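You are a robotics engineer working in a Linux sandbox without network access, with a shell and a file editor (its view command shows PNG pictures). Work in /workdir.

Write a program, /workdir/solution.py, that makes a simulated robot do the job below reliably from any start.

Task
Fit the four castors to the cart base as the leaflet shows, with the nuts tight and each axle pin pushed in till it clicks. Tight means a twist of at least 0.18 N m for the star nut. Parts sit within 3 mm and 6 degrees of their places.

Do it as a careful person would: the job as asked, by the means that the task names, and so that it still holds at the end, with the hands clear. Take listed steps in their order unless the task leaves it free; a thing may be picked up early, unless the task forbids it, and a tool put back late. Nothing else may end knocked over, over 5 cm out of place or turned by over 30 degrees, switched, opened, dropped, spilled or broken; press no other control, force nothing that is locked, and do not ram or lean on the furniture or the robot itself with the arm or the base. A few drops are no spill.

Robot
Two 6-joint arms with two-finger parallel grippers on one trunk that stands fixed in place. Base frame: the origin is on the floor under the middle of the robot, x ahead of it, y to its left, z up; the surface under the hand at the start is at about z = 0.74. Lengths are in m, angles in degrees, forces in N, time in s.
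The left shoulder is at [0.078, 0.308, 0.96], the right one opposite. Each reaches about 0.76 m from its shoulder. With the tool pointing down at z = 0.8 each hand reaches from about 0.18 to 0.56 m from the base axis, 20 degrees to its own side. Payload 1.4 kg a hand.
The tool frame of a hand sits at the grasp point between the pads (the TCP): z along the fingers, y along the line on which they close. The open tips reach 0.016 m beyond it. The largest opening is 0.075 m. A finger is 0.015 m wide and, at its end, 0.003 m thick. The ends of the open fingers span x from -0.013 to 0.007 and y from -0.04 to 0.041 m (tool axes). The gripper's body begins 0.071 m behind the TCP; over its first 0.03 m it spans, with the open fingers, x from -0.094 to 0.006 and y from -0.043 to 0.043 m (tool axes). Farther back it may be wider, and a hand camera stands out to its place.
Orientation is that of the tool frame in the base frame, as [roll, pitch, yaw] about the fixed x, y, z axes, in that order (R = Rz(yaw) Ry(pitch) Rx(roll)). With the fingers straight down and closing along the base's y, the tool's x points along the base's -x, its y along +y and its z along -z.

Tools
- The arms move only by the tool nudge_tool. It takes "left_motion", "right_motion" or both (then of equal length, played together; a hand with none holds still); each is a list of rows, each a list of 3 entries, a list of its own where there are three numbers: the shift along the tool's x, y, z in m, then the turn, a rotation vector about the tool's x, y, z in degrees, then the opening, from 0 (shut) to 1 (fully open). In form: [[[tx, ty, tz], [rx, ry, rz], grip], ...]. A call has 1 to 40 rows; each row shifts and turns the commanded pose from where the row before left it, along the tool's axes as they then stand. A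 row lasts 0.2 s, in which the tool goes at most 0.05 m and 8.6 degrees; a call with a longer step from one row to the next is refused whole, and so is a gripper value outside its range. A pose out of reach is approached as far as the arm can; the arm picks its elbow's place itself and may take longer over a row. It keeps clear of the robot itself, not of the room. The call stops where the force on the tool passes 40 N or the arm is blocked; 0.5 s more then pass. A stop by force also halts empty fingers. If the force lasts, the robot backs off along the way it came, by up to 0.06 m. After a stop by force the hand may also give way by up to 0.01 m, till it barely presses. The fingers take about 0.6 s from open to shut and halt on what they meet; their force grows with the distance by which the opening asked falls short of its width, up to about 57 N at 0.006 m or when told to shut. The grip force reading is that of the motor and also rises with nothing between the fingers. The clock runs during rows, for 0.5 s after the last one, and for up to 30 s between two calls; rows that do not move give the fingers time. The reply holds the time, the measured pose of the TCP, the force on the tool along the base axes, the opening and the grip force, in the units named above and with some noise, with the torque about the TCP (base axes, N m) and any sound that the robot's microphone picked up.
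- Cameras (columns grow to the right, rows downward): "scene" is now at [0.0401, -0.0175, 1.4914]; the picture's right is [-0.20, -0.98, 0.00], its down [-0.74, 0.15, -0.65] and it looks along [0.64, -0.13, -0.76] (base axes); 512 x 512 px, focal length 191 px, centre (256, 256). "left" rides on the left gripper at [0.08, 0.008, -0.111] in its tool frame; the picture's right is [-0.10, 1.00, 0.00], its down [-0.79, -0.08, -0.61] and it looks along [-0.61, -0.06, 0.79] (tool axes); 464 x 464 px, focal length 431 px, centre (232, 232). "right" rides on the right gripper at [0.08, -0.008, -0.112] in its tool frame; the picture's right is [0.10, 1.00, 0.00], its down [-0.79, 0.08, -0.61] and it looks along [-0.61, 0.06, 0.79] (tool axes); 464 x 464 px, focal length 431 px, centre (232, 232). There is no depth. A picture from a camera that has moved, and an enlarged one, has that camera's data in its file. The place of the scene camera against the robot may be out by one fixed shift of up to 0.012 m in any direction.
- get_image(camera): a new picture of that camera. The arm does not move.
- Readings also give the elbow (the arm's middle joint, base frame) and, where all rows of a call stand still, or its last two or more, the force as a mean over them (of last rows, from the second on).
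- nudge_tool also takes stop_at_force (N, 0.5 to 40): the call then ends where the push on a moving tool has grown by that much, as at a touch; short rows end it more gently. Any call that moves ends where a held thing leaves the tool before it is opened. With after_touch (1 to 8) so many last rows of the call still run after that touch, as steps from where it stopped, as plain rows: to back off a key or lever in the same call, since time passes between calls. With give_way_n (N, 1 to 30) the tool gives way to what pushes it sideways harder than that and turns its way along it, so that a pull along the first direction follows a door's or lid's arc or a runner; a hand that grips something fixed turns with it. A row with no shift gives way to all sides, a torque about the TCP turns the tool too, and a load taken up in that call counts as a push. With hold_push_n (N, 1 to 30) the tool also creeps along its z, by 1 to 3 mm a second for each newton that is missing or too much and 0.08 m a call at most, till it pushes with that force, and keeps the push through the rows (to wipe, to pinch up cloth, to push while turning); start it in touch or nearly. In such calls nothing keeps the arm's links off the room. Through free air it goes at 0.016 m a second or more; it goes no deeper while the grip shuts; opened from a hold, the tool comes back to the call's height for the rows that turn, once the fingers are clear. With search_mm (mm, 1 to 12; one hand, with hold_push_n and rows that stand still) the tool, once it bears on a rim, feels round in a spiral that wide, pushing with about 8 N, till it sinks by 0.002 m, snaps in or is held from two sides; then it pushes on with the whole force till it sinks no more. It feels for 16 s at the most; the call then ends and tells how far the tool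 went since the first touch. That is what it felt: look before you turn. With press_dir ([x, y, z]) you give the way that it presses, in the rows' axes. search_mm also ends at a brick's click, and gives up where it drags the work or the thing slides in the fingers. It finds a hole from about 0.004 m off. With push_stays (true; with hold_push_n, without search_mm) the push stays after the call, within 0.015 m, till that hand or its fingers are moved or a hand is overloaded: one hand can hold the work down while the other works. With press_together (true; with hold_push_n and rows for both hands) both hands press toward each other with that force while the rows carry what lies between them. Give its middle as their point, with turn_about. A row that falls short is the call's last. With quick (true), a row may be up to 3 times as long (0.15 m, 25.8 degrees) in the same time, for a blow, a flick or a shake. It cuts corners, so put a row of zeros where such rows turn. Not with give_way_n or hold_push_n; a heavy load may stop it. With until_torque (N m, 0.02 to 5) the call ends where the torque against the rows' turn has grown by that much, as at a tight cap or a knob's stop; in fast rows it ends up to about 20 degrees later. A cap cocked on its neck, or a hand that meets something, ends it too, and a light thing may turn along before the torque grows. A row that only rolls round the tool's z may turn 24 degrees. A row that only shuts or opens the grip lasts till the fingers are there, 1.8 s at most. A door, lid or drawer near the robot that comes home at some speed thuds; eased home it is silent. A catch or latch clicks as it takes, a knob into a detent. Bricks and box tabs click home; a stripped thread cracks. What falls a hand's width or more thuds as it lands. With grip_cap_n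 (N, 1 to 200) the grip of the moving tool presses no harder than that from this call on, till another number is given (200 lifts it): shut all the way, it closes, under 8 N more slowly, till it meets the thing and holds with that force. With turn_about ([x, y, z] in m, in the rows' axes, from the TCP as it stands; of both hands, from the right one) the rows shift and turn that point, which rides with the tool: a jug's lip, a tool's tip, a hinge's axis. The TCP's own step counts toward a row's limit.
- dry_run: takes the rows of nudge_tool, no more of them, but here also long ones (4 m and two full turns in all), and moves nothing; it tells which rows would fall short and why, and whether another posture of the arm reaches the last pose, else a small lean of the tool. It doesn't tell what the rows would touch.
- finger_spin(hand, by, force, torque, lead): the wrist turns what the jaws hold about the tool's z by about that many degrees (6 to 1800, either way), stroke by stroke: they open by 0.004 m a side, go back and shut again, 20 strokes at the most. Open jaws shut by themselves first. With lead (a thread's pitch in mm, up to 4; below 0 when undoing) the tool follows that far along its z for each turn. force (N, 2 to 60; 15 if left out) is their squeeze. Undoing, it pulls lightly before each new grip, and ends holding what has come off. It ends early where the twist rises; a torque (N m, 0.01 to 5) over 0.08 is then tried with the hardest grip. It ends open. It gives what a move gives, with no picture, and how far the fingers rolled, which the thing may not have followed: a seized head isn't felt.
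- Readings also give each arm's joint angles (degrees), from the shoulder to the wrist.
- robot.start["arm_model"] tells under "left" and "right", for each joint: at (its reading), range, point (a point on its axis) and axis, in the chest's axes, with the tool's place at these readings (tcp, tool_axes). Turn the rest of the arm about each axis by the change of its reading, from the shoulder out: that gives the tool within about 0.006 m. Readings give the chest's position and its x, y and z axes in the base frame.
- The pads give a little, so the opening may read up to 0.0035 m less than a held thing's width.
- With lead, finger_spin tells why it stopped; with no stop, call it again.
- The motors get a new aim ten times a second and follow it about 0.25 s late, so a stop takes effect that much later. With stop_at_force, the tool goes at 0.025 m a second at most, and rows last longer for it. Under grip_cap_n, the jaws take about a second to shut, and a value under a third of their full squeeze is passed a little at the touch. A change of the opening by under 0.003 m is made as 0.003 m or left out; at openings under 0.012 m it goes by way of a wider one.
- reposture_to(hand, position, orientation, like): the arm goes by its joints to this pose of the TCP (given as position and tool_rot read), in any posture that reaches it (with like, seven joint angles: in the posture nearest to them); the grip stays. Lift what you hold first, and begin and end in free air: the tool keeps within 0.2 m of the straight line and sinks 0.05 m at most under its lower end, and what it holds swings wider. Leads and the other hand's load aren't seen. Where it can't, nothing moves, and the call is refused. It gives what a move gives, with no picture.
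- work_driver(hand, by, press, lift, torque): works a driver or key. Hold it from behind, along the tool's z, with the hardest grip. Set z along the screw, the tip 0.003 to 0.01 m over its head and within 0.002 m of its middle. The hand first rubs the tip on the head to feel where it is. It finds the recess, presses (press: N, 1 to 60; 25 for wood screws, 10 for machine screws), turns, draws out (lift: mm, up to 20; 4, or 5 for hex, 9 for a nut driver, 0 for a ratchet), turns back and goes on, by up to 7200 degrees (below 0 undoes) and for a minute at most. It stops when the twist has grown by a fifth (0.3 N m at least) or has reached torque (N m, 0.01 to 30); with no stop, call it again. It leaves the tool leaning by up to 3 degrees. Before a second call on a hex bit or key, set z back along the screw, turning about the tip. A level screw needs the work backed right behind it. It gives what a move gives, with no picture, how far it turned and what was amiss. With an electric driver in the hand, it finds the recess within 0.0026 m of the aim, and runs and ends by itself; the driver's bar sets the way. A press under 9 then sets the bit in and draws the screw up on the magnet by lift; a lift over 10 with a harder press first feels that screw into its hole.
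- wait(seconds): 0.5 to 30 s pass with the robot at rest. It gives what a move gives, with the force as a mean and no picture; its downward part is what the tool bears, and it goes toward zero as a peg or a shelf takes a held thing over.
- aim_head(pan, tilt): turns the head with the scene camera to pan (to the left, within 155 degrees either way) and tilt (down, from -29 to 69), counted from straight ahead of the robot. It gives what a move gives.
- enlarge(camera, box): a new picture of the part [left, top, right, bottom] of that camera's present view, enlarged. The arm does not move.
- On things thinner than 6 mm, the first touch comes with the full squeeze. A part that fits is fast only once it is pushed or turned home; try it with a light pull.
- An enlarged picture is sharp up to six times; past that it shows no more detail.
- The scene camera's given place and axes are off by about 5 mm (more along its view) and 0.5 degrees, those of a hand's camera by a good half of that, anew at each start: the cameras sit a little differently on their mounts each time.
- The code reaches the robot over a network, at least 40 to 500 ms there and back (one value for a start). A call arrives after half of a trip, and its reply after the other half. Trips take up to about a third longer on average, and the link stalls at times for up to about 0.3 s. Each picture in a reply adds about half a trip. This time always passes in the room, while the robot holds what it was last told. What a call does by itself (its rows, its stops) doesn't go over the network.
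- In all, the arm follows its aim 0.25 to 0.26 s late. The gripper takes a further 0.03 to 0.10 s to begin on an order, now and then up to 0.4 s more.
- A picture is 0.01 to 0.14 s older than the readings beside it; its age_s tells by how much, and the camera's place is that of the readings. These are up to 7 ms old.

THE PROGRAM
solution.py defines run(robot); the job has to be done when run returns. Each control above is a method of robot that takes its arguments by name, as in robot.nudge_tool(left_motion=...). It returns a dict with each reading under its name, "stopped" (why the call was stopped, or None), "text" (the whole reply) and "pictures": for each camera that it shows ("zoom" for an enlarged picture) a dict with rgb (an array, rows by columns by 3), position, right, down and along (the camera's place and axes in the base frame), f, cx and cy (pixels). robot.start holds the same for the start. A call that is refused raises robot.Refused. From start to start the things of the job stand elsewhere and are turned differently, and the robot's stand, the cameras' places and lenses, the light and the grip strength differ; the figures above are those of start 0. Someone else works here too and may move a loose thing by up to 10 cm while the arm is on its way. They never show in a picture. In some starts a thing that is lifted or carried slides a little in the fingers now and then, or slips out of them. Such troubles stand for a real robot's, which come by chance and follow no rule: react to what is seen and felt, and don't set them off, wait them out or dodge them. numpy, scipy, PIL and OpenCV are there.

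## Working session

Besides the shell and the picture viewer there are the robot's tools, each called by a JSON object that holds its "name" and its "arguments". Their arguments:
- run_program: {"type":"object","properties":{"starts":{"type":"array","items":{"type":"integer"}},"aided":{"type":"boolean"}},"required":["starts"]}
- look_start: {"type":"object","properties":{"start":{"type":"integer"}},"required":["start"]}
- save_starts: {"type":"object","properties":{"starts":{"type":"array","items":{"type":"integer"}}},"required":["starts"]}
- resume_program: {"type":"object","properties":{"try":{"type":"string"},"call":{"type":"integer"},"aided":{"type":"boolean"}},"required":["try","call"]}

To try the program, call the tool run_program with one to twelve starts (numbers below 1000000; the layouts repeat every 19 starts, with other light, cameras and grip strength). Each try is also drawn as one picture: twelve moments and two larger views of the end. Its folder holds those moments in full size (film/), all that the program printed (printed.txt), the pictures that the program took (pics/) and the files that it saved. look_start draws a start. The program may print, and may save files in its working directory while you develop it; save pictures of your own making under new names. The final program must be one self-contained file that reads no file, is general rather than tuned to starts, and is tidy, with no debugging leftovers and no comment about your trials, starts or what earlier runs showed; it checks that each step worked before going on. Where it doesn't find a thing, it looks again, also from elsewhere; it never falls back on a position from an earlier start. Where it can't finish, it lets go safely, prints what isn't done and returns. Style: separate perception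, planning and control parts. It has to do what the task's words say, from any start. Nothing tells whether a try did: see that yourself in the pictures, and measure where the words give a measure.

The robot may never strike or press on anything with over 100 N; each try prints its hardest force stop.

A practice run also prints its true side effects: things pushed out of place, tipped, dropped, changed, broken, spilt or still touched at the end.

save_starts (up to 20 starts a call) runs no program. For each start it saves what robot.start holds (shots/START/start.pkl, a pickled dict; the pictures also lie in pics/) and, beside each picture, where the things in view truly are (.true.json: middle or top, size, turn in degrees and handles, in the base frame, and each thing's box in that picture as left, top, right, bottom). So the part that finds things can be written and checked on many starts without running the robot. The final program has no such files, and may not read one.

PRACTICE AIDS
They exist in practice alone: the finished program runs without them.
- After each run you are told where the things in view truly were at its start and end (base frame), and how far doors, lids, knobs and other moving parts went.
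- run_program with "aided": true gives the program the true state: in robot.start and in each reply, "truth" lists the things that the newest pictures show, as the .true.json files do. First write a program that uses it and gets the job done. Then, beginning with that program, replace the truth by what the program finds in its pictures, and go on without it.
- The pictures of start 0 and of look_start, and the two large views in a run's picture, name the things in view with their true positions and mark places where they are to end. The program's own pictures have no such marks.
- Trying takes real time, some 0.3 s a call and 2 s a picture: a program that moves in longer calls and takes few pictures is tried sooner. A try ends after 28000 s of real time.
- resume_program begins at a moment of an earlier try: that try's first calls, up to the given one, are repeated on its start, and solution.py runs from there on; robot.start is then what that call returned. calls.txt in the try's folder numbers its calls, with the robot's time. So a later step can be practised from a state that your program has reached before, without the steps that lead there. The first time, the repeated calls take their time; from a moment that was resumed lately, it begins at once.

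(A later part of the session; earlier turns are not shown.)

```bash
cd /workdir; cat src/p4_world.py
```

```text
# ---------------------------------------------------------------- perception: the workplace

TABLE_Z = .74
LEAFLET_X, LEAFLET_HALF = .205, .22   # the leaflet stands behind the middle of the board
WALL = .6                              # the room may end this far beside it
UPRIGHT = np.eye(3)
RESTS = dict(   # the usual ways a thing lies: its turn from upright, the period and the step of its heading
    base=[(UPRIGHT, 180, 4)],
    pad=[(UPRIGHT, 180, 7.5)],
    fork=[(UPRIGHT, 360, 7.5)],
    wheel=[(UPRIGHT, 180, 12)],
    pin=[(UPRIGHT, 360, 15)],
    nut=[(UPRIGHT, 60, 15), (turn("x", 53 * DEG), 360, 20)])
FALLEN = dict(
    base=[], pad=[],
    fork=[(turn("x", 91 * DEG), 360, 10), (turn("x", -96 * DEG), 360, 10), (turn("y", -147 * DEG), 360, 10)],
    wheel=[(turn("x", 90 * DEG), 1, 1), (turn("x", 70 * DEG), 360, 30), (turn("x", 30 * DEG), 360, 20)],
    pin=[(turn("y", -90 * DEG), 1, 1)],
    nut=[(turn("x", 180 * DEG), 60, 15), (turn("x", 90 * DEG), 360, 20)])
TOPS = dict(board=(BOARD_HALF, 0), base=(BASE_HALF, BASE_TOP), pad=(np.array([52, 25]) * MM, PAD_THICK * MM),
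            fork=(np.array([52, 18]) * MM, PLATE_THICK * MM), rest=(np.array([20, 7]) * MM, 7 * MM))
ALL_RESTS = {kind: RESTS[kind] + FALLEN[kind] for kind in RESTS}
CLEAR = dict(board=.25, base=.3, pad=.35, fork=.3, wheel=.35, pin=.35, nut=.35, finger=.3)   # least score of a true fit
SURE = .52                                                                                     # score beyond doubt


class Trouble(Exception):
    """A step that did not work."""


def read_pose(reply, hand):
    return pose(Rotation.from_euler("xyz", reply[hand + "_tool_rot"], degrees=True).as_matrix(), reply[hand + "_position"])


class World:
    """Finds the kit with the head camera and keeps track of it with the hand cameras."""

    def __init__(self, robot, chains):
        self.robot, self.belief = robot, Belief()
        self.board, self.base = Frame(self.belief, "board"), Frame(self.belief, "base")
        self.parts = [Frame(self.belief, kind) for kind in ("pad", "fork", "wheel", "pin", "nut") for _ in range(4)]
        self.sites = leaflet_sites(self.base)
        self.holders, self.mirages, self.head, self.wide = [], [], None, None
        self.spare = Frame(self.belief)
        self.tools, self.cameras, self.fingers = {}, {}, {}
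        self.preview = View(robot.start["pictures"][HANDS[0]], Frame(self.belief), near=True)
        for hand, chain in chains.items():
            read = read_pose(robot.start, hand)
            tool = self.tools[hand] = Tool(self.belief, chain, read)
            mount = inv(read) @ camera_pose(robot.start["pictures"][hand])
            self.cameras[hand] = Frame(self.belief).put(tool.T @ mount, tool, spread(2.3, .3))
            self.fingers[hand] = [Frame(self.belief, "finger", finger_shape(side)).put(tool.T, tool, spread(.1, 0))
                                  for side in (1, -1)]

    # -- what lies where

    def held(self, hand):
        return next((t for t in self.parts if t.parent is self.tools[hand] and not t.lost), None)

    def standing(self):
        return [t for t in [self.board, self.base] + self.parts if not t.lost and not isinstance(t.parent, Tool)]

    def loose(self):
        return [t for t in self.parts if not t.lost and t.parent is self.board]

    def fitted(self, *kinds):
        return [site.part for site in self.sites if site.part and site.kind in (kinds or STEPS)]

    def support(self, points):
        """Height of the flat top under each point."""
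        if self.board.lost:
            return np.full(np.shape(points)[:-1], TABLE_Z)
        height = self.board.T[2, 3] - BOARD_THICK
        tops = [self.board] + [h for h in self.holders if h.kind in TOPS]
        for thing in tops if self.base.lost else tops + [self.base] + self.fitted("pad", "fork"):
            (half, top), T = TOPS[thing.kind], thing.T
            over = (np.abs((points - T[:3, 3]) @ T[:3, :2]) < half).all(-1)
            height = np.maximum(height, over * (T[2, 3] + top))
        return height

    def lying(self, kind, R, point, floor=None):
        """The pose of a thing with these axes whose middle is over the point and which touches what is under it."""
        shape = SHAPES[kind]
        floor = self.support(point) if floor is None else floor
        T = pose(R, point - R @ shape.centre)
        T[..., 2, 3] = floor - (R[..., 2, :] @ shape.corners.T).min(-1)
        return T

    def is_level(self, thing, T):
        """Whether a thing at T lies squarely on what is under it."""
        axis = "xyz".index(SYMMETRY[thing.kind][1] or "z")
        lowest = apply(T, thing.shape.corners)[:, 2].min() - self.support(apply(T, thing.shape.centre))
        return abs(lowest) < 1.5 * MM and abs(wrap(np.arccos(np.clip(T[2, axis], -1, 1)), 90 * DEG)) < 1.5 * DEG

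    def lay(self, thing, T, mm=3., deg=5., propped=False):
        """Believes that a loose thing lies at T, with its height and tilt in doubt unless it lies level."""
        if thing is self.board:
            return thing.put(T, None, spread((20, 20, 1), (.05, .05, 2)))
        height, tilt = (3, 7) if thing is not self.base and (propped or not self.is_level(thing, T)) else (.3, .3)
        return thing.put(T, self.board, spread((mm, mm, height), (tilt, tilt, deg)))

    def lose(self, part):
        """Gives a part up for lost, remembering where it was last."""
        self.lay(part, part.T).lost = True

    def vacant(self, thing, T):
        """Whether a thing could lie at T: not in another part, on the leaflet or where none turned out to be."""
        middle, size = apply(T, thing.shape.centre), np.ptp(thing.shape.corners, axis=0)
        if thing is self.board:
            return True
        x, y, _ = apply(inv(self.board.T), middle)
        if x > LEAFLET_X and abs(y) < LEAFLET_HALF or not (-.215 < x < .34 and abs(y) < WALL):
            return False
        if sum(kind == thing.kind and np.linalg.norm((middle - point)[:2]) < .015 for kind, point in self.mirages) > 1:
            return False
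        for other in self.standing():
            apart = np.linalg.norm((other.middle - middle)[:2])
            if other in self.parts and other is not thing and apart < .08:
                depth = max(solid.depth(apply(inv(other.T), middle)[None])[0] for solid in other.shape.solids)
                if depth > -.35 * size.min() or other.kind == thing.kind and apart < .8 * size[:2].min():
                    return False
        return True

    def share_in_sight(self, hand, T, thing):
        """How much of a thing's outline the hand's camera would see with the tool at T."""
        self.preview.camera.anchor = T @ self.cameras[hand].local
        seen = Fit(self.preview, [thing], self.standing() + self.holders).edges().get(thing, ())
        return len(seen) / len(self.preview.edges(thing.shape, thing.T, clip=False))

    def sees(self, hand, T, thing):
        """Whether the hand's camera would see enough of a thing, and from high enough, to measure it."""
        ray = (T @ self.cameras[hand].local)[:3, 3] - thing.middle
        return ray[2] > .35 * np.linalg.norm(ray) and self.share_in_sight(hand, T, thing) > .55

    # -- finding things in a picture

    def search(self, view, kind, centres, span, rests=None, lift=0., ways=RESTS):
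        """Likely poses of a thing within the span of the given points, each with its score and the view."""
        shape, found = SHAPES[kind], []
        for centre in centres:
            floor = self.support(centre) + lift
            reach = span * view.f / np.linalg.norm(centre - view.camera.T[:3, 3])
            for R in rests or [turn("z", a * DEG) @ R for R, period, step in ways[kind] for a in np.arange(0, period, step)]:
                T = self.lying(kind, R, centre, floor)
                middle = apply(T, shape.centre)
                for score, slid in view.slide(view.edges(shape, T, clip=False), reach, 60, 2):
                    found.append((score, R, view.pixels(middle) + slid, middle[2], floor - lift))
        found.sort(key=lambda f: -f[0])
        guesses = []
        for score, R, uv, z, floor in found[:150]:
            floor_there = self.support(view.on_plane(uv, z))
            point = view.on_plane(uv, z + floor_there - floor)
            guesses.append((score, view, self.lying(kind, R, point, floor_there + lift)))
        return guesses

    def try_fit(self, view, thing, blockers, span=0):
        """The score and the refined pose of one thing, leaving the belief as it is."""
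        fit = Fit(view, [thing], blockers)
        found = fit.edges() if span else None
        if found:
            self.belief.x[:] = fit.jumps(found, span)[0]
        fit.refine((6, 4, 3, 2))
        score, T = fit.scores.get(thing, 0) * min(1, fit.counts.get(thing, 0) / 20), thing.T
        fit.undo()
        return score, T

    def weigh(self, view, thing, T, blockers, propped=False):
        """The score and the refined pose of a guess at where a lost thing lies."""
        score, T = self.try_fit(view, self.lay(thing, T, propped=propped), blockers, 0 if thing in self.parts else 12)
        thing.lost = True
        if thing.kind == "nut":
            black = view.darkness(thing.shape.solids[0], T, [b for b in blockers if b in self.parts])
            score *= min(1, .7 + black if view.near else .3 + 1.2 * black)
        corners = apply(T, thing.shape.corners)
        sunk = thing in self.parts and corners[:, 2].min() < self.support(corners).min() - MM
        return score - .08 * propped - .08 * sunk, T

    def adopt(self, things, guesses, blockers=(), leeway=.1, tries=4):
        """Gives things of one kind the best of the guessed poses that hold up; those left over are lost.

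        A pose counts for less the farther it is from where one of them was last, beyond the leeway."""
        probe, spots = things[0], []
        apart = .6 * np.sort(np.ptp(probe.shape.corners, axis=0))[1]
        last = {thing: thing.T for thing in things if thing.parent}

        def away(T, thing):
            return np.linalg.norm((apply(T, probe.shape.centre) - apply(last.get(thing, T), probe.shape.centre))[:2])

        def merit(trial):
            distance = min(away(trial[-1], thing) for thing in things)
            return trial[0] - .1 * (distance > apart) - .1 * (distance > .13)

        for thing in things:
            thing.lost = True
        blockers = self.standing() + list(blockers)
        for _, view, T in sorted(guesses, key=merit, reverse=True):
            middle = apply(T, probe.shape.centre)
            spot = next((s for s in spots if np.linalg.norm(middle - s[0]) < apart), None)
            if (len(spot[2]) < tries if spot else len(spots) < len(things) + 6) and self.vacant(probe, T):
                if not spot:
                    spots.append((middle, view, []))
                (spot or spots[-1])[2].append(self.weigh(view, probe, T, blockers))
        spots.sort(key=lambda s: -max(map(merit, s[2])))
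        for _, view, tried in spots[:len(things) + 2] if probe in self.parts else []:
            score, T = max(tried, key=merit)
            if .2 < score < SURE + .1:
                closer = self.search(view, probe.kind, [apply(T, probe.shape.centre)], apart, ways=ALL_RESTS)
                tried += [self.weigh(view, probe, U, blockers) for _, _, U in closer[:30]]
                tried += [self.weigh(view, probe, U, blockers, True) for _, U in sorted(tried, key=merit)[-5:]]
        waiting = list(things)
        for score, T in sorted((t for spot in spots for t in spot[2]), key=merit, reverse=True):
            if waiting and min(score, merit((score, T)) + leeway) > CLEAR[probe.kind] + .05 and self.vacant(waiting[0], T):
                thing = min(waiting, key=lambda t: away(T, t))
                self.lay(thing, T).score = score
                waiting.remove(thing)
        if probe in waiting:
            probe.put(last.get(probe, np.eye(4)), self.board if probe in last else None, 0).lost = True
        DEBUG("adopt", probe.kind, len(things), len(waiting), np.array([max(t[0] for t in s[2]) for s in spots]))

    def confirm(self, view, things, blockers):
        """Fits things to a picture, leaving out those that are not where they were thought to be."""
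        scores = {}
        for _ in range(3):
            fit = Fit(view, things, blockers)
            fit.lock()
            scores.update({t: s for t, s in fit.scores.items() if fit.counts[t] > 12})
            amiss = [t for t in fit.scores if fit.scores[t] < CLEAR[t.kind]]
            if not any(fit.counts[t] > 12 for t in amiss):
                fit.keep()
                break
            things = [t for t in fit.scores if t not in amiss]
            fit.undo()
        return scores

    # -- the head camera

    def zoom(self, point, half):
        """An enlarged head-camera picture of the surroundings of a point."""
        u, v = self.wide.pixels(point)
        w = int(half * self.wide.f / np.linalg.norm(point - self.head.T[:3, 3]))
        u, v = (int(np.clip(c, w, n - w)) for c, n in zip((u, v), self.wide.limit))
        return View(self.robot.enlarge(camera="scene", box=[u - w, v - w, u + w, v + w])["pictures"]["zoom"], self.head)

    def grid(self, xs, ys):
        return [apply(self.board.T, (x, y, 0)) for x in xs for y in ys]

    def find_board(self):
        self.robot.aim_head(pan=0, tilt=56)
        picture = self.robot.get_image(camera="scene")["pictures"]["scene"]
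        self.head = Frame(self.belief).put(camera_pose(picture), None, spread(8, .5))
        self.wide = View(picture, self.head)
        view = self.zoom(np.array([.5, 0, TABLE_Z]), .6)
        centres = [np.array([x, y, TABLE_Z]) for x in np.arange(.42, .63, .04) for y in np.arange(-.2, .21, .08)]
        headings = [turn("z", a * DEG) for a in np.arange(-12, 12.1, 2)]
        self.adopt([self.board], self.search(view, "board", centres, .05, headings))
        if self.board.lost:
            raise Trouble("the kit's board is not in sight")
        self.confirm(view, [self.board], [])

    def find_base(self):
        view, before = self.zoom(self.board.middle, .36), self.base.T
        self.adopt([self.base], self.search(view, "base", self.grid((-.1, -.03, .04), (-.08, 0, .08)), .05))
        if self.base.lost:
            raise Trouble("the cart base is not in sight")
        self.lay(self.base, nearest_like("base", self.base.T, before))

    def scan(self, view, kind, ways, lift=0.):
        """Likely poses of a thing anywhere in a picture."""
        places = (np.arange(4) + .5) / 4
        centres = [view.on_plane(view.limit * (u, v), self.board.T[2, 3]) for u in places for v in places]
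        span = .14 * view.limit[0] * np.linalg.norm(centres[0] - view.camera.T[:3, 3]) / view.f
        return self.search(view, kind, centres, span, lift=lift, ways=ways)

    def check(self, views):
        """Fits all that stands to the head camera's pictures; gives the best score of each thing."""
        scores = {}
        for view in views:
            for thing, score in self.confirm(view, self.standing(), self.standing() + self.holders).items():
                scores[thing] = max(score, scores.get(thing, 0))
        return scores

    def survey(self):
        """Checks every thing with the head camera and looks for those that are lost; gives their scores."""
        first = not self.holders
        if self.board.lost:
            self.find_board()
        views = [self.zoom(middle, .23) for middle in self.grid([-.005], (.42, .14, -.14, -.42))]
        for _ in range(2):
            if self.base.lost:
                self.find_base()
            for thing, score in self.check(views).items():
                thing.lost = thing.parent is self.board and score < CLEAR[thing.kind] + .05
            if not self.base.lost:
                break
        for ways in (RESTS, ALL_RESTS):
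            for kind in ("pad", "fork", "wheel", "pin", "nut"):
                lost = [t for t in self.parts if t.kind == kind and t.lost]
                if lost:
                    lift = .007 * (first and kind == "pin")
                    guesses = [g for view in views for g in self.scan(view, kind, ways if first else ALL_RESTS, lift)]
                    guesses += [(1, view, t.T) for t in lost for view in views if t.parent and view.inside(view.pixels(t.middle), 25)]
                    self.adopt(lost, guesses)
            self.mirages = self.mirages if all(not t.lost for t in self.parts) else []
        scores = self.check(views)
        if first:
            self.add_holders()
        return scores

    def add_holders(self):
        """Wheels come in cradles and pins on rests, which stay where they are."""
        for part in self.parts:
            if part.kind in ("wheel", "pin") and not part.lost:
                T = pose(turn("z", heading(part.T[:3, 0])), np.r_[part.T[:2, 3], self.board.T[2, 3]])
                self.holders.append(Frame(self.belief, "cradle" if part.kind == "wheel" else "rest").put(T, self.board, 0))
                if part.kind == "pin":
                    part.put(T @ shift(z=.014), self.board, spread((3, 3, .3), (1, 1, 4)))

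    # -- the hand cameras

    def hand_view(self, hand, gap):
        picture = self.robot.get_image(camera=hand)["pictures"][hand]
        tool, camera = self.tools[hand], self.cameras[hand]
        tool.q = tool.chain.inverse(camera_pose(picture) @ inv(camera.anchor))
        tool.drift()
        for finger, side in zip(self.fingers[hand], (1, -1)):
            finger.anchor = shift(y=side * gap / 2)
        return View(picture, camera, near=True)

    def follow_held(self, view, part, blockers):
        """Measures how a part sits in the fingers, where it may have slid or swung, unless something hides it."""
        tool, fingers, slip = part.parent, [b for b in blockers if b.kind == "finger"], spread((1.2, .3, 2.4), (1.5, 4, 1.5))
        part.loosen(.15 * slip)
        seen, whole = (len(Fit(view, [part], others).edges().get(part, ())) for others in (blockers, fingers))
        if seen < .75 * whole:
            return part.score
        score, _ = self.try_fit(view, part, blockers)
        usual, tried = max(SURE, part.score - .08) if seen == whole else CLEAR[part.kind] - .1, []
        self.spare.kind, self.spare.shape = part.kind, part.shape
        for swing, spin in product((0, 8, -8, 18, -18, 30, -30, 45, -45), (0, 15, 30, 45) if part.kind == "nut" else (0,)):
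            if max([score] + [t[0] for t in tried]) < usual:
                T = tool.T @ shift(z=.008) @ pose(turn("y", swing * DEG)) @ shift(z=-.008) @ part.local @ pose(turn("z", spin * DEG))
                tried.append(self.try_fit(view, self.spare.put(T, tool, 2 * slip), fingers, 40))
        best, T = max(tried, key=lambda t: t[0], default=(0, None))
        if best > max(score + .08, CLEAR[part.kind] + .1):
            DEBUG("slid", part.kind, "%.2f -> %.2f" % (score, best), difference(inv(tool.T) @ T, part.local) / spread(1, 1))
            part.put(T, tool, slip)
        part.score = self.confirm(view, [part], blockers).get(part, 0)
        return part.score

    def follow_loose(self, view, part, blockers):
        """Measures where a loose part lies, looking round for it if it is not where it was."""
        before, others = part.T, [b for b in blockers if b not in self.standing() and b is not part]
        if part.lost:
            self.adopt([part], self.scan(view, part.kind, ALL_RESTS), others, .05)
        else:
            part.loosen(spread((1.5, 1.5, .1), (0, 0, 2)))
            score, T = self.try_fit(view, part, blockers, 16)
            if score < SURE:
                centres = [part.middle + (x, y, 0) for x in (-.06, 0, .06) for y in (-.06, 0, .06)]
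                guesses = [(1, view, T), (1, view, before)] + self.search(view, part.kind, centres, .04, ways=ALL_RESTS)
                self.adopt([part], guesses, others, 0)
                self.mirages += [(part.kind, part.middle)] * part.lost
        part.sighted = not part.lost
        return 0 if part.lost else self.confirm(view, [part], blockers).get(part, 0)

    def follow_base(self, view, blockers):
        """Measures where the base lies with what is on it; it is lost if none of that is seen in its place."""
        self.base.loosen(spread((1.5, 1.5, .1), (0, 0, 1)))
        things = [self.base] + self.fitted()
        in_sight = sum(edges[:, 8].sum() for edges in Fit(view, things, blockers).edges().values()) > 60
        scores = self.confirm(view, things, blockers)
        self.base.lost = in_sight and all(score < CLEAR[thing.kind] + .05 for thing, score in scores.items())
        return scores

    def follow_nut(self, view, nut, blockers):
        """Measures how high a nut stands on its stud, whichever way its lobes point."""
        sigma, T = spread((.3, .3, 1.5), (.7, .7, 8)), nut.T
        tried = [self.try_fit(view, nut.put(T @ pose(turn("z", a * DEG)), self.base, sigma), blockers) for a in (0, 15, 30, 45)]
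        nut.put(max(tried, key=lambda t: t[0])[1], self.base, sigma)
        return self.confirm(view, [nut], blockers).get(nut, 0)

    def look(self, hand, gap, sought=None):
        """Updates the belief from a hand-camera picture; gives the score of each thing in sight."""
        view, held, scores = self.hand_view(hand, gap), self.held(hand), {}
        things = self.standing()
        blockers = things + self.holders + self.fingers[hand] + [held] * bool(held)
        if held:
            scores[held] = self.follow_held(view, held, blockers)
        else:
            self.confirm(view, self.fingers[hand], self.fingers[hand])
        for thing in things:
            if thing.parent is self.board:
                thing.loosen(spread((.1, .1, 0), (0, 0, .05)) * (3 if thing is self.base else 1))
        apart = [self.base] + self.fitted() if sought is self.base else [sought]
        apart = [] if self.tools[hand].strange else apart
        scores.update(self.confirm(view, [t for t in things if t not in apart], blockers))
        if sought is self.base:
            scores.update(self.follow_base(view, blockers))
        elif sought:
            scores[sought] = (self.follow_nut if sought in self.fitted() else self.follow_loose)(view, sought, blockers)
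        SHOW(self, view, scores, blockers, sought or held)
        return scores
```

```bash
cd /workdir; cat src/p5_plan.py
```

```text
# ---------------------------------------------------------------- planning: room for the hand

def hand_points():
    """Points on the gripper in the tool's axes, and the side with which each moves as the fingers open."""
    points = []
    for z in (16, 14, 10, 6, 0, -7, -15, -24, -31, -38, -48, -71):
        front, back, inner, outer = (np.interp(-z, -FINGER[:, 0], column) for column in FINGER[:, 1:].T)
        for x in np.linspace(back, front, int((front - back) / (7 if z > -20 else 16)) + 2):
            points += [(x, side * y, z, side) for side in (1, -1) for y in (inner, outer)]
    body = np.r_[block((-94, -44, 6), (-45, 0, 45), (-71, -101)), block((-80, -10), (-35, 35), (-135, -170)),
                 block((20, 35, 50, 65), (-8, 8), (-113,))]
    points = np.r_[points, np.c_[body, np.zeros(len(body))]]
    return points[:, :3] * MM, points[:, 3]


HAND_POINTS, HAND_SIDES = hand_points()
CAMERA_POINTS = block((-12, 0, 12), (-12, 12), (-24, -12, 0)) * MM   # the housing, in the camera's axes


class Terrain:
    """The height of whatever stands on the table."""
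    CELL, ORIGIN, SIZE = 1.5 * MM, np.array([.1, -.8]), (560, 1070)

    def __init__(self, world, without=()):
        board = world.board.T
        self.heights, self.grown = np.full(self.SIZE, board[2, 3] - BOARD_THICK, np.float32), {}
        x, y = (self.ORIGIN[k] + self.CELL * np.arange(self.SIZE[k]) - board[k, 3] for k in (0, 1))
        self.heights[np.ix_(x > LEAFLET_X, np.abs(y) < LEAFLET_HALF)] += .3
        self.heights[:, np.abs(y) > WALL] += .3
        for thing in world.standing() + world.holders:
            for solid in thing.shape.solids if thing not in without else []:
                self.add(solid, thing.T)

    def cells(self, P):
        return np.clip(np.rint((P[..., :2] - self.ORIGIN) / self.CELL).astype(int), 0, np.array(self.SIZE) - 1)

    def add(self, solid, T):
        cells = self.cells(apply(T, solid.corners))
        (i, j), (k, m) = cells.min(0), cells.max(0) + 1
        x, y = np.meshgrid(self.ORIGIN[0] + self.CELL * np.arange(i, k), self.ORIGIN[1] + self.CELL * np.arange(j, m), indexing="ij")
        top, bottom = np.full(x.shape, np.inf), np.full(x.shape, -np.inf)
        for a, b, c, d in solid.planes @ inv(T):
            z = -(a * x + b * y + d - .4 * self.CELL * np.hypot(a, b)) / (c if abs(c) > 1e-6 else 1e-6)
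            top, bottom = (np.minimum(top, z), bottom) if c > -1e-6 else (top, np.maximum(bottom, z))
        patch = self.heights[i:k, j:m]
        patch[:] = np.where(top > bottom, np.maximum(patch, top), patch)

    def headroom(self, poses, points, margin):
        """For each pose, the least height of the points over anything within the margin beside them."""
        reach = int(round(margin / self.CELL))
        if reach not in self.grown:
            self.grown[reach] = cv2.dilate(self.heights, cv2.getStructuringElement(cv2.MORPH_ELLIPSE, (2 * reach + 1,) * 2))
        P = apply(poses, points)
        cells = self.cells(P)
        return (P[..., 2] - self.grown[reach][cells[..., 0], cells[..., 1]]).min(-1)


# ---------------------------------------------------------------- planning: grips

UP = np.array([0, 0, 1.])


class Grip:
    """A way to hold a part: the tool's pose in the part's axes, with the width held and a cost."""

    def __init__(self, centre, across, reach, tilt, width, cost=0., leans=(), spare=16):
        y, centre = np.array(across, float), np.array(centre) * MM
        R = np.c_[np.cross(UP, y), y, -UP]
        outline = np.r_[FINGER[5::-1, [1, 0]], FINGER[:6, [2, 0]]] * MM
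        side, depth = (outline @ turn("y", -tilt * DEG)[::2, ::2].T).T
        tip, level = depth.argmax(), depth.max() - reach * MM
        middle = (np.interp(level, depth[:tip + 1], side[:tip + 1]) + np.interp(-level, -depth[tip:], side[tip:])) / 2
        self.T = pose(R @ turn("y", -tilt * DEG), centre - R @ (middle, 0, level))
        self.width, self.cost, self.tilt, self.key = width * MM, cost, tilt, (width, tilt // 12)
        self.opening, self.gaps = min(width + spare, 74) * MM, (width + np.array([-4.5, 2 if width > 20 else .5])) * MM
        self.leant = [(np.eye(4), 0.)] + [(shift(*centre) @ pose(exp_rot(R[:, 0] * lean * side * DEG)) @ shift(*-centre), .5 + lean / 8)
                                          for lean in leans for side in (1, -1)]

    def holds(self, gap):
        return self.gaps[0] < gap < self.gaps[1]

    def closed(self, gap):
        """This grip once the fingers have halted at the gap."""
        grip = copy(self)
        grip.gaps = max(gap - 4.5 * MM, gap / 2), np.inf
        return grip

    def as_held(self, part):
        """This grip as it has turned out, with the part where it is seen in the fingers."""
        grip = copy(self)
        grip.T, grip.cost = inv(part.local), 0.
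        return grip


GRIPS = dict(
    pad=[Grip((x, 0, 5), (0, 1, 0), 3.5, tilt, 50, abs(tilt - 10) / 30 + abs(x) / 60)
         for x in (0, -20, 20) for tilt in (-10, 0, 10, 20, 30, 40)],
    fork=[Grip((x, 0, 16), (0, -1, 0), 7, tilt, 28.2, abs(tilt) / 30, (8, 14, 20) if tilt <= 0 else (), 19)
          for x, tilt in ((9.5, -20), (9, -10), (6.5, 0), (4, 10))]
    + [Grip((25, -1.6, 35), (0, side, 0), 8, tilt, 31.4, 1.5 + abs(tilt - 15) / 30, (8, 14, 20))
       for side in (1, -1) for tilt in (0, 15, 30)],
    nut=[Grip((0, 0, 11), (0, 1, 0), 6.5, tilt, 26.5, abs(tilt) / 25, (8, 15)) for tilt in (-30, -15, 0, 15, 25, 35, 42, 50)],
    wheel=[Grip((0, 0, 0), (1, 0, 0), 9, tilt, 53.8, abs(tilt - 15) / 30) for tilt in (-45, -15, 0, 15, 25, 35, 45)],
    pin=[Grip((-7.3, 0, 0), (0, side, 0), 3.7, tilt, 14, abs(tilt - 10) / 30)
         for side in (1, -1) for tilt in (-40, -15, 0, 10, 20, 30, 40, 50)])
PINCHES = dict(   # where a part can be pinched however it lies: place, axis, width and the opening to come with
    pad=[((0, 0, 4), 1, 50, 70), ((0, 0, 4), 2, 8, 36)],
    fork=[((25, -1.6, 35), 1, 31.4, 54), ((-30, 0, 2), 1, 36, 54), ((-30, 0, 2), 2, 3.8, 30)],
    nut=[((0, 0, 11), 1, 26.5, 42), ((0, 0, 8), 2, 16, 42)],
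    wheel=[((0, 0, 0), 0, 53.8, 74), ((0, 0, 0), 1, 20, 60)],
    pin=[((-7, 0, 0), 1, 14, 32)])
PIN_PROUD, NUT_PROUD = 10 * MM, 6.4 * MM   # pins and nuts are let go this far from home, then squeezed in or run down
GATES = dict(   # how far from where it is let go a part first meets what it goes onto
    pad=STUD_TOP * MM - BASE_TOP, fork=(STUD_TOP - PAD_THICK) * MM - BASE_TOP, wheel=36 * MM,
    nut=(STUD_TOP - PAD_THICK - PLATE_THICK) * MM - BASE_TOP - NUT_PROUD, pin=PIN_SHAFT * MM - PIN_PROUD)
RUN_UP = 26 * MM                           # the joints' friction settles over this much of a straight approach
NUT_TURNS = [Grip((0, 0, 11), (0, 1, 0), 3.5, tilt, 26.5, abs(tilt - 15) / 15) for tilt in (0, 8, 15, 22, 30)]
SQUEEZES = [Grip(AXLE + (0, (CHEEK + PIN_HEAD + PIN_PROUD / MM - CATCH) / 2, 0), (0, side, 0), 7, tilt, 57, abs(tilt - 10) / 30)
            for side in (1, -1) for tilt in (-15, 0, 10, 20, 30, 40)]
PEG_GRIPS = {(x, y): [Grip((x * PEG[0], y * PEG[1], PEG_TOP - 5), (y, 0, 0), 4.5, tilt, 5.8, abs(tilt - 20) / 30)
                      for tilt in (10, 20, 30)] for x in (1, -1) for y in (1, -1)}


def way_out(T):
    """The direction nearest to straight up in which open fingers leave what lies between them."""
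    up = UP - T[..., 2, 1, None] * T[..., :3, 1]
    return up / np.linalg.norm(up, axis=-1, keepdims=True)


def backed(T, distance, direction=None):
    return pose(T[..., :3, :3], T[..., :3, 3] + distance * (way_out(T) if direction is None else np.asarray(direction)))


def way_in(site):
    """The direction from which a part comes to its site."""
    return -site.T[:3, 0] if site.kind == "pin" else UP


def release_pose(site):
    return backed(site.T, dict(pin=PIN_PROUD, nut=NUT_PROUD).get(site.kind, 0), way_in(site))


# ---------------------------------------------------------------- planning: which hand takes a part where

class Pick:
    """How a part is taken up: the hand, the grip, and the tool's pose in the part's axes before and after it closes."""

    def __init__(self, hand, grip, before, after):
        self.hand, self.grip, self.before, self.after = hand, grip, before, after


class Drop:
    """Where a held part goes next, with the tool's pose in its axes there; final if that is its site."""

    def __init__(self, goal, tool, final=False):
        self.goal, self.tool, self.final = goal, tool, final

    def tool_pose(self, part, place):
        """The tool's pose at which the held part is at a place, as near to the planned pose as may be."""
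        return nearest_like(part.kind, place, place @ self.tool @ part.local) @ inv(part.local)


class Planner:
    CARRY = 6.   # the cost of one more carry

    def __init__(self, world):
        self.world, self.failures = world, Counter()

    def cloud(self, hand, gap):
        """Points on a hand and its camera, in the tool's axes."""
        return np.r_[HAND_POINTS + np.outer(HAND_SIDES, (0, gap / 2, 0)), apply(self.world.cameras[hand].local, CAMERA_POINTS)]

    def strain(self, hand, poses, rise=.03):
        """How awkward tool poses are for an arm, there and a little higher; infinite if out of reach."""
        tool = self.world.tools[hand]
        wrist = apply(poses, -tool.chain.TCP - (0, 0, tool.chain.WRIST))[..., 1] - self.world.board.T[1, 3]
        total = np.where(np.abs(wrist) < WALL - .04, 0, np.inf)
        for height, share in ((0, 1.), (rise, .5)):
            q = tool.chain.inverse(backed(poses, height, UP)) - tool.offset
            slack = tool.chain.slack(q) / DEG
            total = total + np.where(slack > 3 * share, share * (np.maximum(14 - slack, 0) / 8) ** 2, np.inf)
        return total + (np.maximum(50 * DEG - q[..., 2], 0) / (30 * DEG)) ** 2 + (q[..., 4] / (45 * DEG)) ** 2

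    def rate(self, hand, poses, gap, terrain):
        """The cost of having the tool at each of the poses, with the fingers open by the gap."""
        cost = np.full(poses.shape[:-2], np.inf)
        steep = (poses[..., 2, 2] < -.45) & (np.abs(poses[..., 2, 1]) < .8)
        cost[steep] = self.strain(hand, poses[steep]) + 2 * poses[steep][:, 2, 1] ** 2
        cloud = self.cloud(hand, gap)
        for margin, penalty in ((1.5 * MM, np.inf), (4.5 * MM, 1.5), (9 * MM, .5)):
            left = np.isfinite(cost)
            cost[left] += np.where(terrain.headroom(poses[left], cloud, margin) > .7 * MM, 0, penalty)
        return cost

    def options(self, kind, grips, hands, places, terrain, extra=lambda *_: 0):
        """For each hand, grip and pose of the part: the least cost, and the tool's pose in the part's axes."""
        likes = likenesses(kind, 72 if len(places) == 1 else 24)
        costs = np.zeros((len(hands), len(grips), len(places)))
        tools = np.zeros(costs.shape + (4, 4))
        for (h, hand), (g, grip) in product(enumerate(hands), enumerate(grips)):
            poses = np.array(places)[:, None] @ likes @ grip.T
            cost = self.rate(hand, poses, grip.opening, terrain) + extra(hand, grip, poses)
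            costs[h, g], tools[h, g] = cost.min(1) + grip.cost / 2, likes[cost.argmin(1)] @ grip.T
        return costs, tools

    def arrivals(self, site, grips, hands, terrain):
        def extra(hand, grip, poses):
            if site.kind == "pin":
                return self.rate(hand, backed(poses, GATES["pin"] + RUN_UP, way_in(site)), grip.width, terrain) / 3
            return np.where(poses[..., 2, 2] < -.8, 0, self.CARRY)

        return self.options(site.kind, grips, hands, [release_pose(site)], terrain, extra)

    def free_places(self, part, axes, terrain):
        """Poses with the given axes in which a part can be put down, on the base or on the board."""
        world = self.world
        spots = [apply(world.base.T, (x, y, 0)) for x, y in ((0, 0), (-.04, 0), (.04, 0), (0, .05), (0, -.05), (0, .1), (0, -.1))]
        spots += world.grid((-.13, -.07, 0), (-.39, -.35, .26, .36))
        places = np.concatenate([world.lying(part.kind, axes, spot) for spot in spots])
        places = places[np.ptp(world.support(apply(places, part.shape.corners[::2])), axis=1) < MM]
        return places[terrain.headroom(places, part.shape.rows[::3, :3], 12 * MM) > -1.5 * MM]

    def onward(self, stops, site, terrain):
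        """The cost of getting a part from each of the stopovers to a site."""
        between = self.options(site.kind, GRIPS[site.kind], HANDS, stops, terrain)[0]
        end = self.arrivals(site, GRIPS[site.kind], HANDS, terrain)[0]
        to_go = np.full(len(stops), np.inf)
        for _ in range(3):
            rest = np.minimum(end, (between + to_go).min(2, keepdims=True))
            to_go = self.CARRY + (between + rest).min((0, 1))
        return to_go

    def carries(self, part, site, grips, hands, terrain, so_far=0., direct=True):
        """For each hand, grip and place to leave a part, its site first: the cost to the site, the tool's pose; and the places."""
        places = [release_pose(site)]
        costs, tools = self.arrivals(site, grips, hands, terrain)
        costs = costs + so_far + (0 if direct else np.inf)
        if costs.min() > self.CARRY:
            period = dict(nut=15, pad=180, wheel=180).get(part.kind, 360)
            stops = list(self.free_places(part, turn("z", np.arange(0, period, 15) * DEG), terrain))
            if stops:
                here, there = self.options(part.kind, grips, hands, stops, terrain)
                costs = np.concatenate([costs, so_far + here + self.onward(stops, site, terrain)], 2)
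                places, tools = places + stops, np.concatenate([tools, there], 2)
        return costs, tools, places

    def pick(self, part, site, without=()):
        """How to take up a part for the cheapest way to a site; None if there is none."""
        terrain, grips, likes = Terrain(self.world, [part, *without]), GRIPS[part.kind], likenesses(part.kind, 72)
        costs, picks = np.zeros((len(HANDS), len(grips), 1)), {}
        for (h, hand), (g, grip) in product(enumerate(HANDS), enumerate(grips)):
            tools = np.array([likes @ lean @ grip.T for lean, _ in grip.leant])
            cost = self.rate(hand, part.T @ tools, grip.opening, terrain) + [[extra] for _, extra in grip.leant]
            at = np.unravel_index(cost.argmin(), cost.shape)
            costs[h, g] = cost[at] + grip.cost / 2 + self.failures[part, grip.key]
            picks[h, g] = Pick(hand, grip, tools[at], likes[at[1]] @ grip.T)
        if costs.min() < 2 * self.CARRY:
            total = self.carries(part, site, grips, HANDS, terrain, costs)[0]
            if np.isfinite(total.min()):
                h, g, n = np.unravel_index(total.argmin(), total.shape)
                DEBUG("pick", part.kind, part.middle, site.corner, "start %.1f total %.1f" % (costs[h, g, 0], total.min()), HANDS[h], "grip", g, grips[g].tilt, n)
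                return picks[h, g]

    def grab(self, part, without=()):
        """How to take up a part anyhow, so that it can be laid down better; None if it is out of reach."""
        terrain, best = Terrain(self.world, without), (np.inf, None)
        spins, tilts = pose(turn("z", np.arange(72) * 5 * DEG)), [*range(-30, 45, 8), 45, 48, 51, 54]
        for (centre, axis, width, opening), tilt, reach, short in product(PINCHES[part.kind], tilts, (3, 6.5), (0, 4)):
            grip = Grip((-short, 0, 0), (0, 1, 0), reach, tilt, width, 0, (7, 14), opening - width)
            about, axes = shift(*apply(part.T, np.array(centre) * MM)), (part.T @ likenesses(part.kind, 72))[:, :3, axis]
            poses = np.array([about @ spins @ lean @ grip.T for lean, _ in grip.leant])
            along = poses[..., :3, 1] @ axes.T
            askew = np.arccos(np.abs(along).max(-1).clip(max=1)) / DEG
            for hand in HANDS:
                cost = np.full(askew.shape, np.inf)
                cost[askew < 32] = self.rate(hand, poses[askew < 32], grip.opening, terrain)
                cost += (askew / 12) ** 2 + abs(tilt - 10) / 15 + short / 4 + (6.5 - reach) / 3 + self.failures[part, grip.key]
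                at = np.unravel_index(cost.argmin(), cost.shape)
                if cost[at] < best[0]:
                    k = np.abs(along[at]).argmax()
                    squared = about @ pose(exp_rot(np.cross(axes[k] * np.sign(along[at][k]), poses[at][:3, 1]))) @ inv(about) @ part.T
                    grip.gaps = np.array([.6 * width, opening - 6]) * MM
                    best = cost[at], Pick(hand, grip, inv(part.T) @ poses[at], inv(squared) @ poses[at]), askew[at], at[0], reach, short
        DEBUG("grab", part.kind, part.middle, "%.1f" % best[0], best[1] and (best[1].hand, best[1].grip.tilt, best[1].grip.width), np.array(best[2:]))
        return best[1]

    def drop(self, part, site, hand, grip, direct):
        """The next place of a held part on its cheapest way to a site; None if there is none."""
        costs, tools, places = self.carries(part, site, [grip.as_held(part)], [hand], Terrain(self.world), direct=direct)
        n = costs.argmin()
        DEBUG("drop", part.kind, "%.1f" % costs.min(), n, places[n][:2, 3])
        return Drop(places[n], tools[0, 0, n], n == 0) if np.isfinite(costs.min()) else None

    def unload(self, part, hand, grip):
        """A free place for a held part, in a pose in which it stays put and is as near upright as may be."""
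        terrain, likes = Terrain(self.world), likenesses(part.kind, 72)[:, :3, :3]
        tools = hanging(np.arange(0, 360, 30)[:, None] * DEG, np.arange(-30, 55, 6) * DEG).reshape(-1, 3, 3)
        places, lifts = self.free_places(part, tools @ part.local[:3, :3], terrain), np.array([0, 6, 15])[:, None] * MM
        stable = [R for R, _, _ in ALL_RESTS[part.kind] if part.kind != "wheel" or R[2, 1] in (0, 1)]
        off = [np.arccos((places[:, 2, :3] @ (R @ likes)[:, 2].T).max(1).clip(-1, 1)) / DEG for R in stable]
        places = backed(places, lifts[..., None], UP)
        cost = self.rate(hand, places @ inv(part.local), grip.opening, terrain) + np.min(off, 0) / 4 + off[0] / 30 + lifts / MM
        if not np.isfinite(cost).any():
            raise Trouble("there is no place to put the %s down" % part.kind)
        at = np.unravel_index(cost.argmin(), cost.shape)
        DEBUG("unload %.1f" % cost.min(), at[0], places[at][:3, 3], np.array(off)[:, at[1]])
        return Drop(places[at], inv(part.local))

    def blocker(self, part):
        """How to take up a loose neighbour without which a part could be taken: the neighbour and the pick, or None."""
        loose = [p for p in self.world.loose() if p is not part and np.linalg.norm(p.middle - part.middle) < .22]
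        loose.sort(key=lambda p: np.linalg.norm(p.middle - part.middle))
        for group in [g for count in (1, 2) for g in combinations(loose[:4], count)] + [loose]:
            if self.grab(part, group):
                return next(((p, pick) for p in sorted(group, key=lambda p: p.middle[0]) for pick in [self.grab(p)] if pick), None)

    def arc(self, site):
        """The hand and grip that turn a nut best, and the nut's first and last heading in a clockwise stroke."""
        terrain, best = Terrain(self.world, [site.part]), (np.inf,)
        angles = -np.arange(72) * 10 * DEG
        for hand, grip in product(HANDS, NUT_TURNS):
            poses = site.T @ pose(turn("z", angles)) @ grip.T
            cost = np.maximum(*(self.rate(hand, backed(poses, up, UP), grip.opening, terrain) for up in (-2 * MM, NUT_PROUD)))
            for first, steps in product(range(36), range(4, 19)):
                run = cost[first:first + steps + 3]
                total = 54 / steps + run.mean() + run.max() / 2 + grip.cost
                best = (total, hand, grip, angles[first], angles[first + steps]) if total < best[0] else best
        if not np.isfinite(best[0]):
            raise Trouble("no hand can turn the nut")
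        DEBUG("arc %.1f" % best[0], best[1], best[2].tilt, np.array(best[3:]) / DEG)
        return best[1:]

    def choose(self, frame, grips, hands=HANDS):
        """The best of the hands, and the best of the grips on a thing."""
        terrain, local = Terrain(self.world), np.array([grip.T for grip in grips])
        costs = np.array([self.rate(hand, frame.T @ local, grips[0].opening, terrain) + [grip.cost for grip in grips] for hand in hands])
        if not np.isfinite(costs.min()):
            raise Trouble("no hand reaches the %s" % frame.kind)
        h, g = np.unravel_index(costs.argmin(), costs.shape)
        return hands[h], grips[g]

    def base_handles(self):
        """A grip for each hand on the near peg at its side of the base."""
        base = self.world.base
        places = {corner: apply(base.T, np.r_[PEG * corner, 0] * MM) for corner in PEG_GRIPS}
        return dict(self.choose(base, PEG_GRIPS[min(places, key=lambda c: places[c][0] - side * places[c][1])], [hand])
                    for hand, side in zip(HANDS, (1, -1)))

    def sweep(self, part, gap):
        """How to rake a part nearer with the open fingertips: the hand, their pose behind it, and the way they go."""
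        world, best = self.world, (np.inf,)
        terrain, others = Terrain(world), Terrain(world, [part])
        middle = np.r_[part.middle[:2], max(world.support(part.middle), world.board.T[2, 3]) + 2 * MM]
        outline = part.shape.rows[::3, :3]
        for hand in HANDS:
            radial = heading(middle - world.tools[hand].chain.root)
            for aside in np.arange(-30, 31, 10) * DEG:
                outward = turn("z", radial + aside)[:, 0]
                free = others.headroom(backed(part.T, -np.arange(1, 16)[:, None] * .01, outward), outline, 3 * MM) > -2 * MM
                length = .01 * np.argmin(np.r_[free, False])
                tilts = np.arange(10, 53, 3)[:, None] * DEG
                R = hanging(radial + aside, tilts)
                beyond = np.arange(0, .08, .003)[:, None]
                poses = pose(R, middle + beyond * outward - R @ (FINGER[0, [1, 3, 0]] * MM))
                cost = self.rate(hand, poses, gap, terrain) + 3 * tilts + 20 * beyond[:, 0] + 2 * abs(aside) - 40 * min(length, .1)
                at = np.unravel_index(cost.argmin(), cost.shape)
                if length > .015 and cost[at] < best[0]:
                    best = cost[at], hand, poses[at], -outward * (length + .004)
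        if not np.isfinite(best[0]):
            return None
        return best[1:]

    def vantage(self, point, part=None, distances=(.18, .22, .26, .3, .34, .38)):
        """A hand, and a pose for it from which its camera has a clear view of a point or of a part there."""
        world, terrain, choices = self.world, Terrain(self.world), []
        for hand, aside, tilt in product(HANDS, (0, -25, 25, -50, 50), (-15, 0, 15, 28)):
            mount = world.cameras[hand].local
            R = hanging(heading(point - world.tools[hand].chain.root) + aside * DEG, tilt * DEG)
            sight = R @ mount[:3, :3] @ (0, -.2, 1)
            poses = pose(R, point - np.outer(distances, sight) - R @ mount[:3, 3])
            cost = self.rate(hand, backed(poses, -.02, UP), .07, terrain) + 20 * np.array(distances) + abs(aside) / 50 + abs(tilt) / 30
            choices.append((cost.min(), hand, poses[cost.argmin()]))
        choices = [c for c in sorted(choices, key=lambda c: c[0])[:10] if np.isfinite(c[0])]
        if not choices:
            raise Trouble("no hand can look there")
        return min(choices, key=lambda c: c[0] - (8 * world.share_in_sight(*c[1:], part) if part else 0))[1:]

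    def base_cost(self, T):
        """How hard the worst stud of a base at T is to reach with an upright tool, through a quarter turn."""
        studs = apply(T, block((STUD[0], -STUD[0]), (STUD[1], -STUD[1]), (STUD_TOP,)) * MM)
        poses = pose(hanging(np.arange(-180, 180, 15) * DEG)[None], studs[:, None])
        return np.min([np.sort(self.strain(hand, poses, .02), 1)[:, 2] for hand in HANDS], 0).clip(max=50).max()

    def base_goal(self):
        """A pose for the base from which the hands reach all four corners, with its near studs over the board."""
        world, base = self.world, self.world.base
        terrain = Terrain(world, [base] + [p for p in world.parts if p.parent is not world.board])
        now = inv(world.board.T) @ base.T
        rim, best = base.shape.rows[base.shape.rows[:, 2] < 2 * MM, :3], []
        for x in np.arange(STUD[0] * MM - BOARD_HALF[0] + .002, now[0, 3] + .02, .01):
            for y in now[1, 3] + np.arange(-.06, .061, .01):
                T = nearest_like("base", world.board.T @ shift(x, y), base.T)
                if terrain.headroom(T, rim, 14 * MM) > -2 * MM:
                    best.append((self.base_cost(T) + 15 * abs(y - now[1, 3]) + 5 * abs(x - now[0, 3]), T))
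        return min(best, key=lambda b: b[0])[1] if best else base.T

    def way(self, hand, goal, gap, clear=.018):
        """Tool poses from where a hand is to the goal, passing over everything with what it holds."""
        tool, held = self.world.tools[hand], self.world.held(hand)
        cloud = np.r_[self.cloud(hand, gap), apply(held.local, held.shape.rows[::2, :3])] if held else self.cloud(hand, gap)
        poses = tool.chain.between(tool.T, goal, np.linspace(0, 1, 41))
        needed = poses[:, 2, 3] + clear - np.maximum(Terrain(self.world).headroom(poses, cloud, .012), -.1)
        along = np.r_[0, np.cumsum(np.linalg.norm(np.diff(poses[:, :2, 3], axis=0), axis=1) + .002)]
        poses[:, 2, 3] = np.maximum(poses[:, 2, 3], (needed - .5 * np.abs(along - along[:, None])).max(1))
        return poses
```

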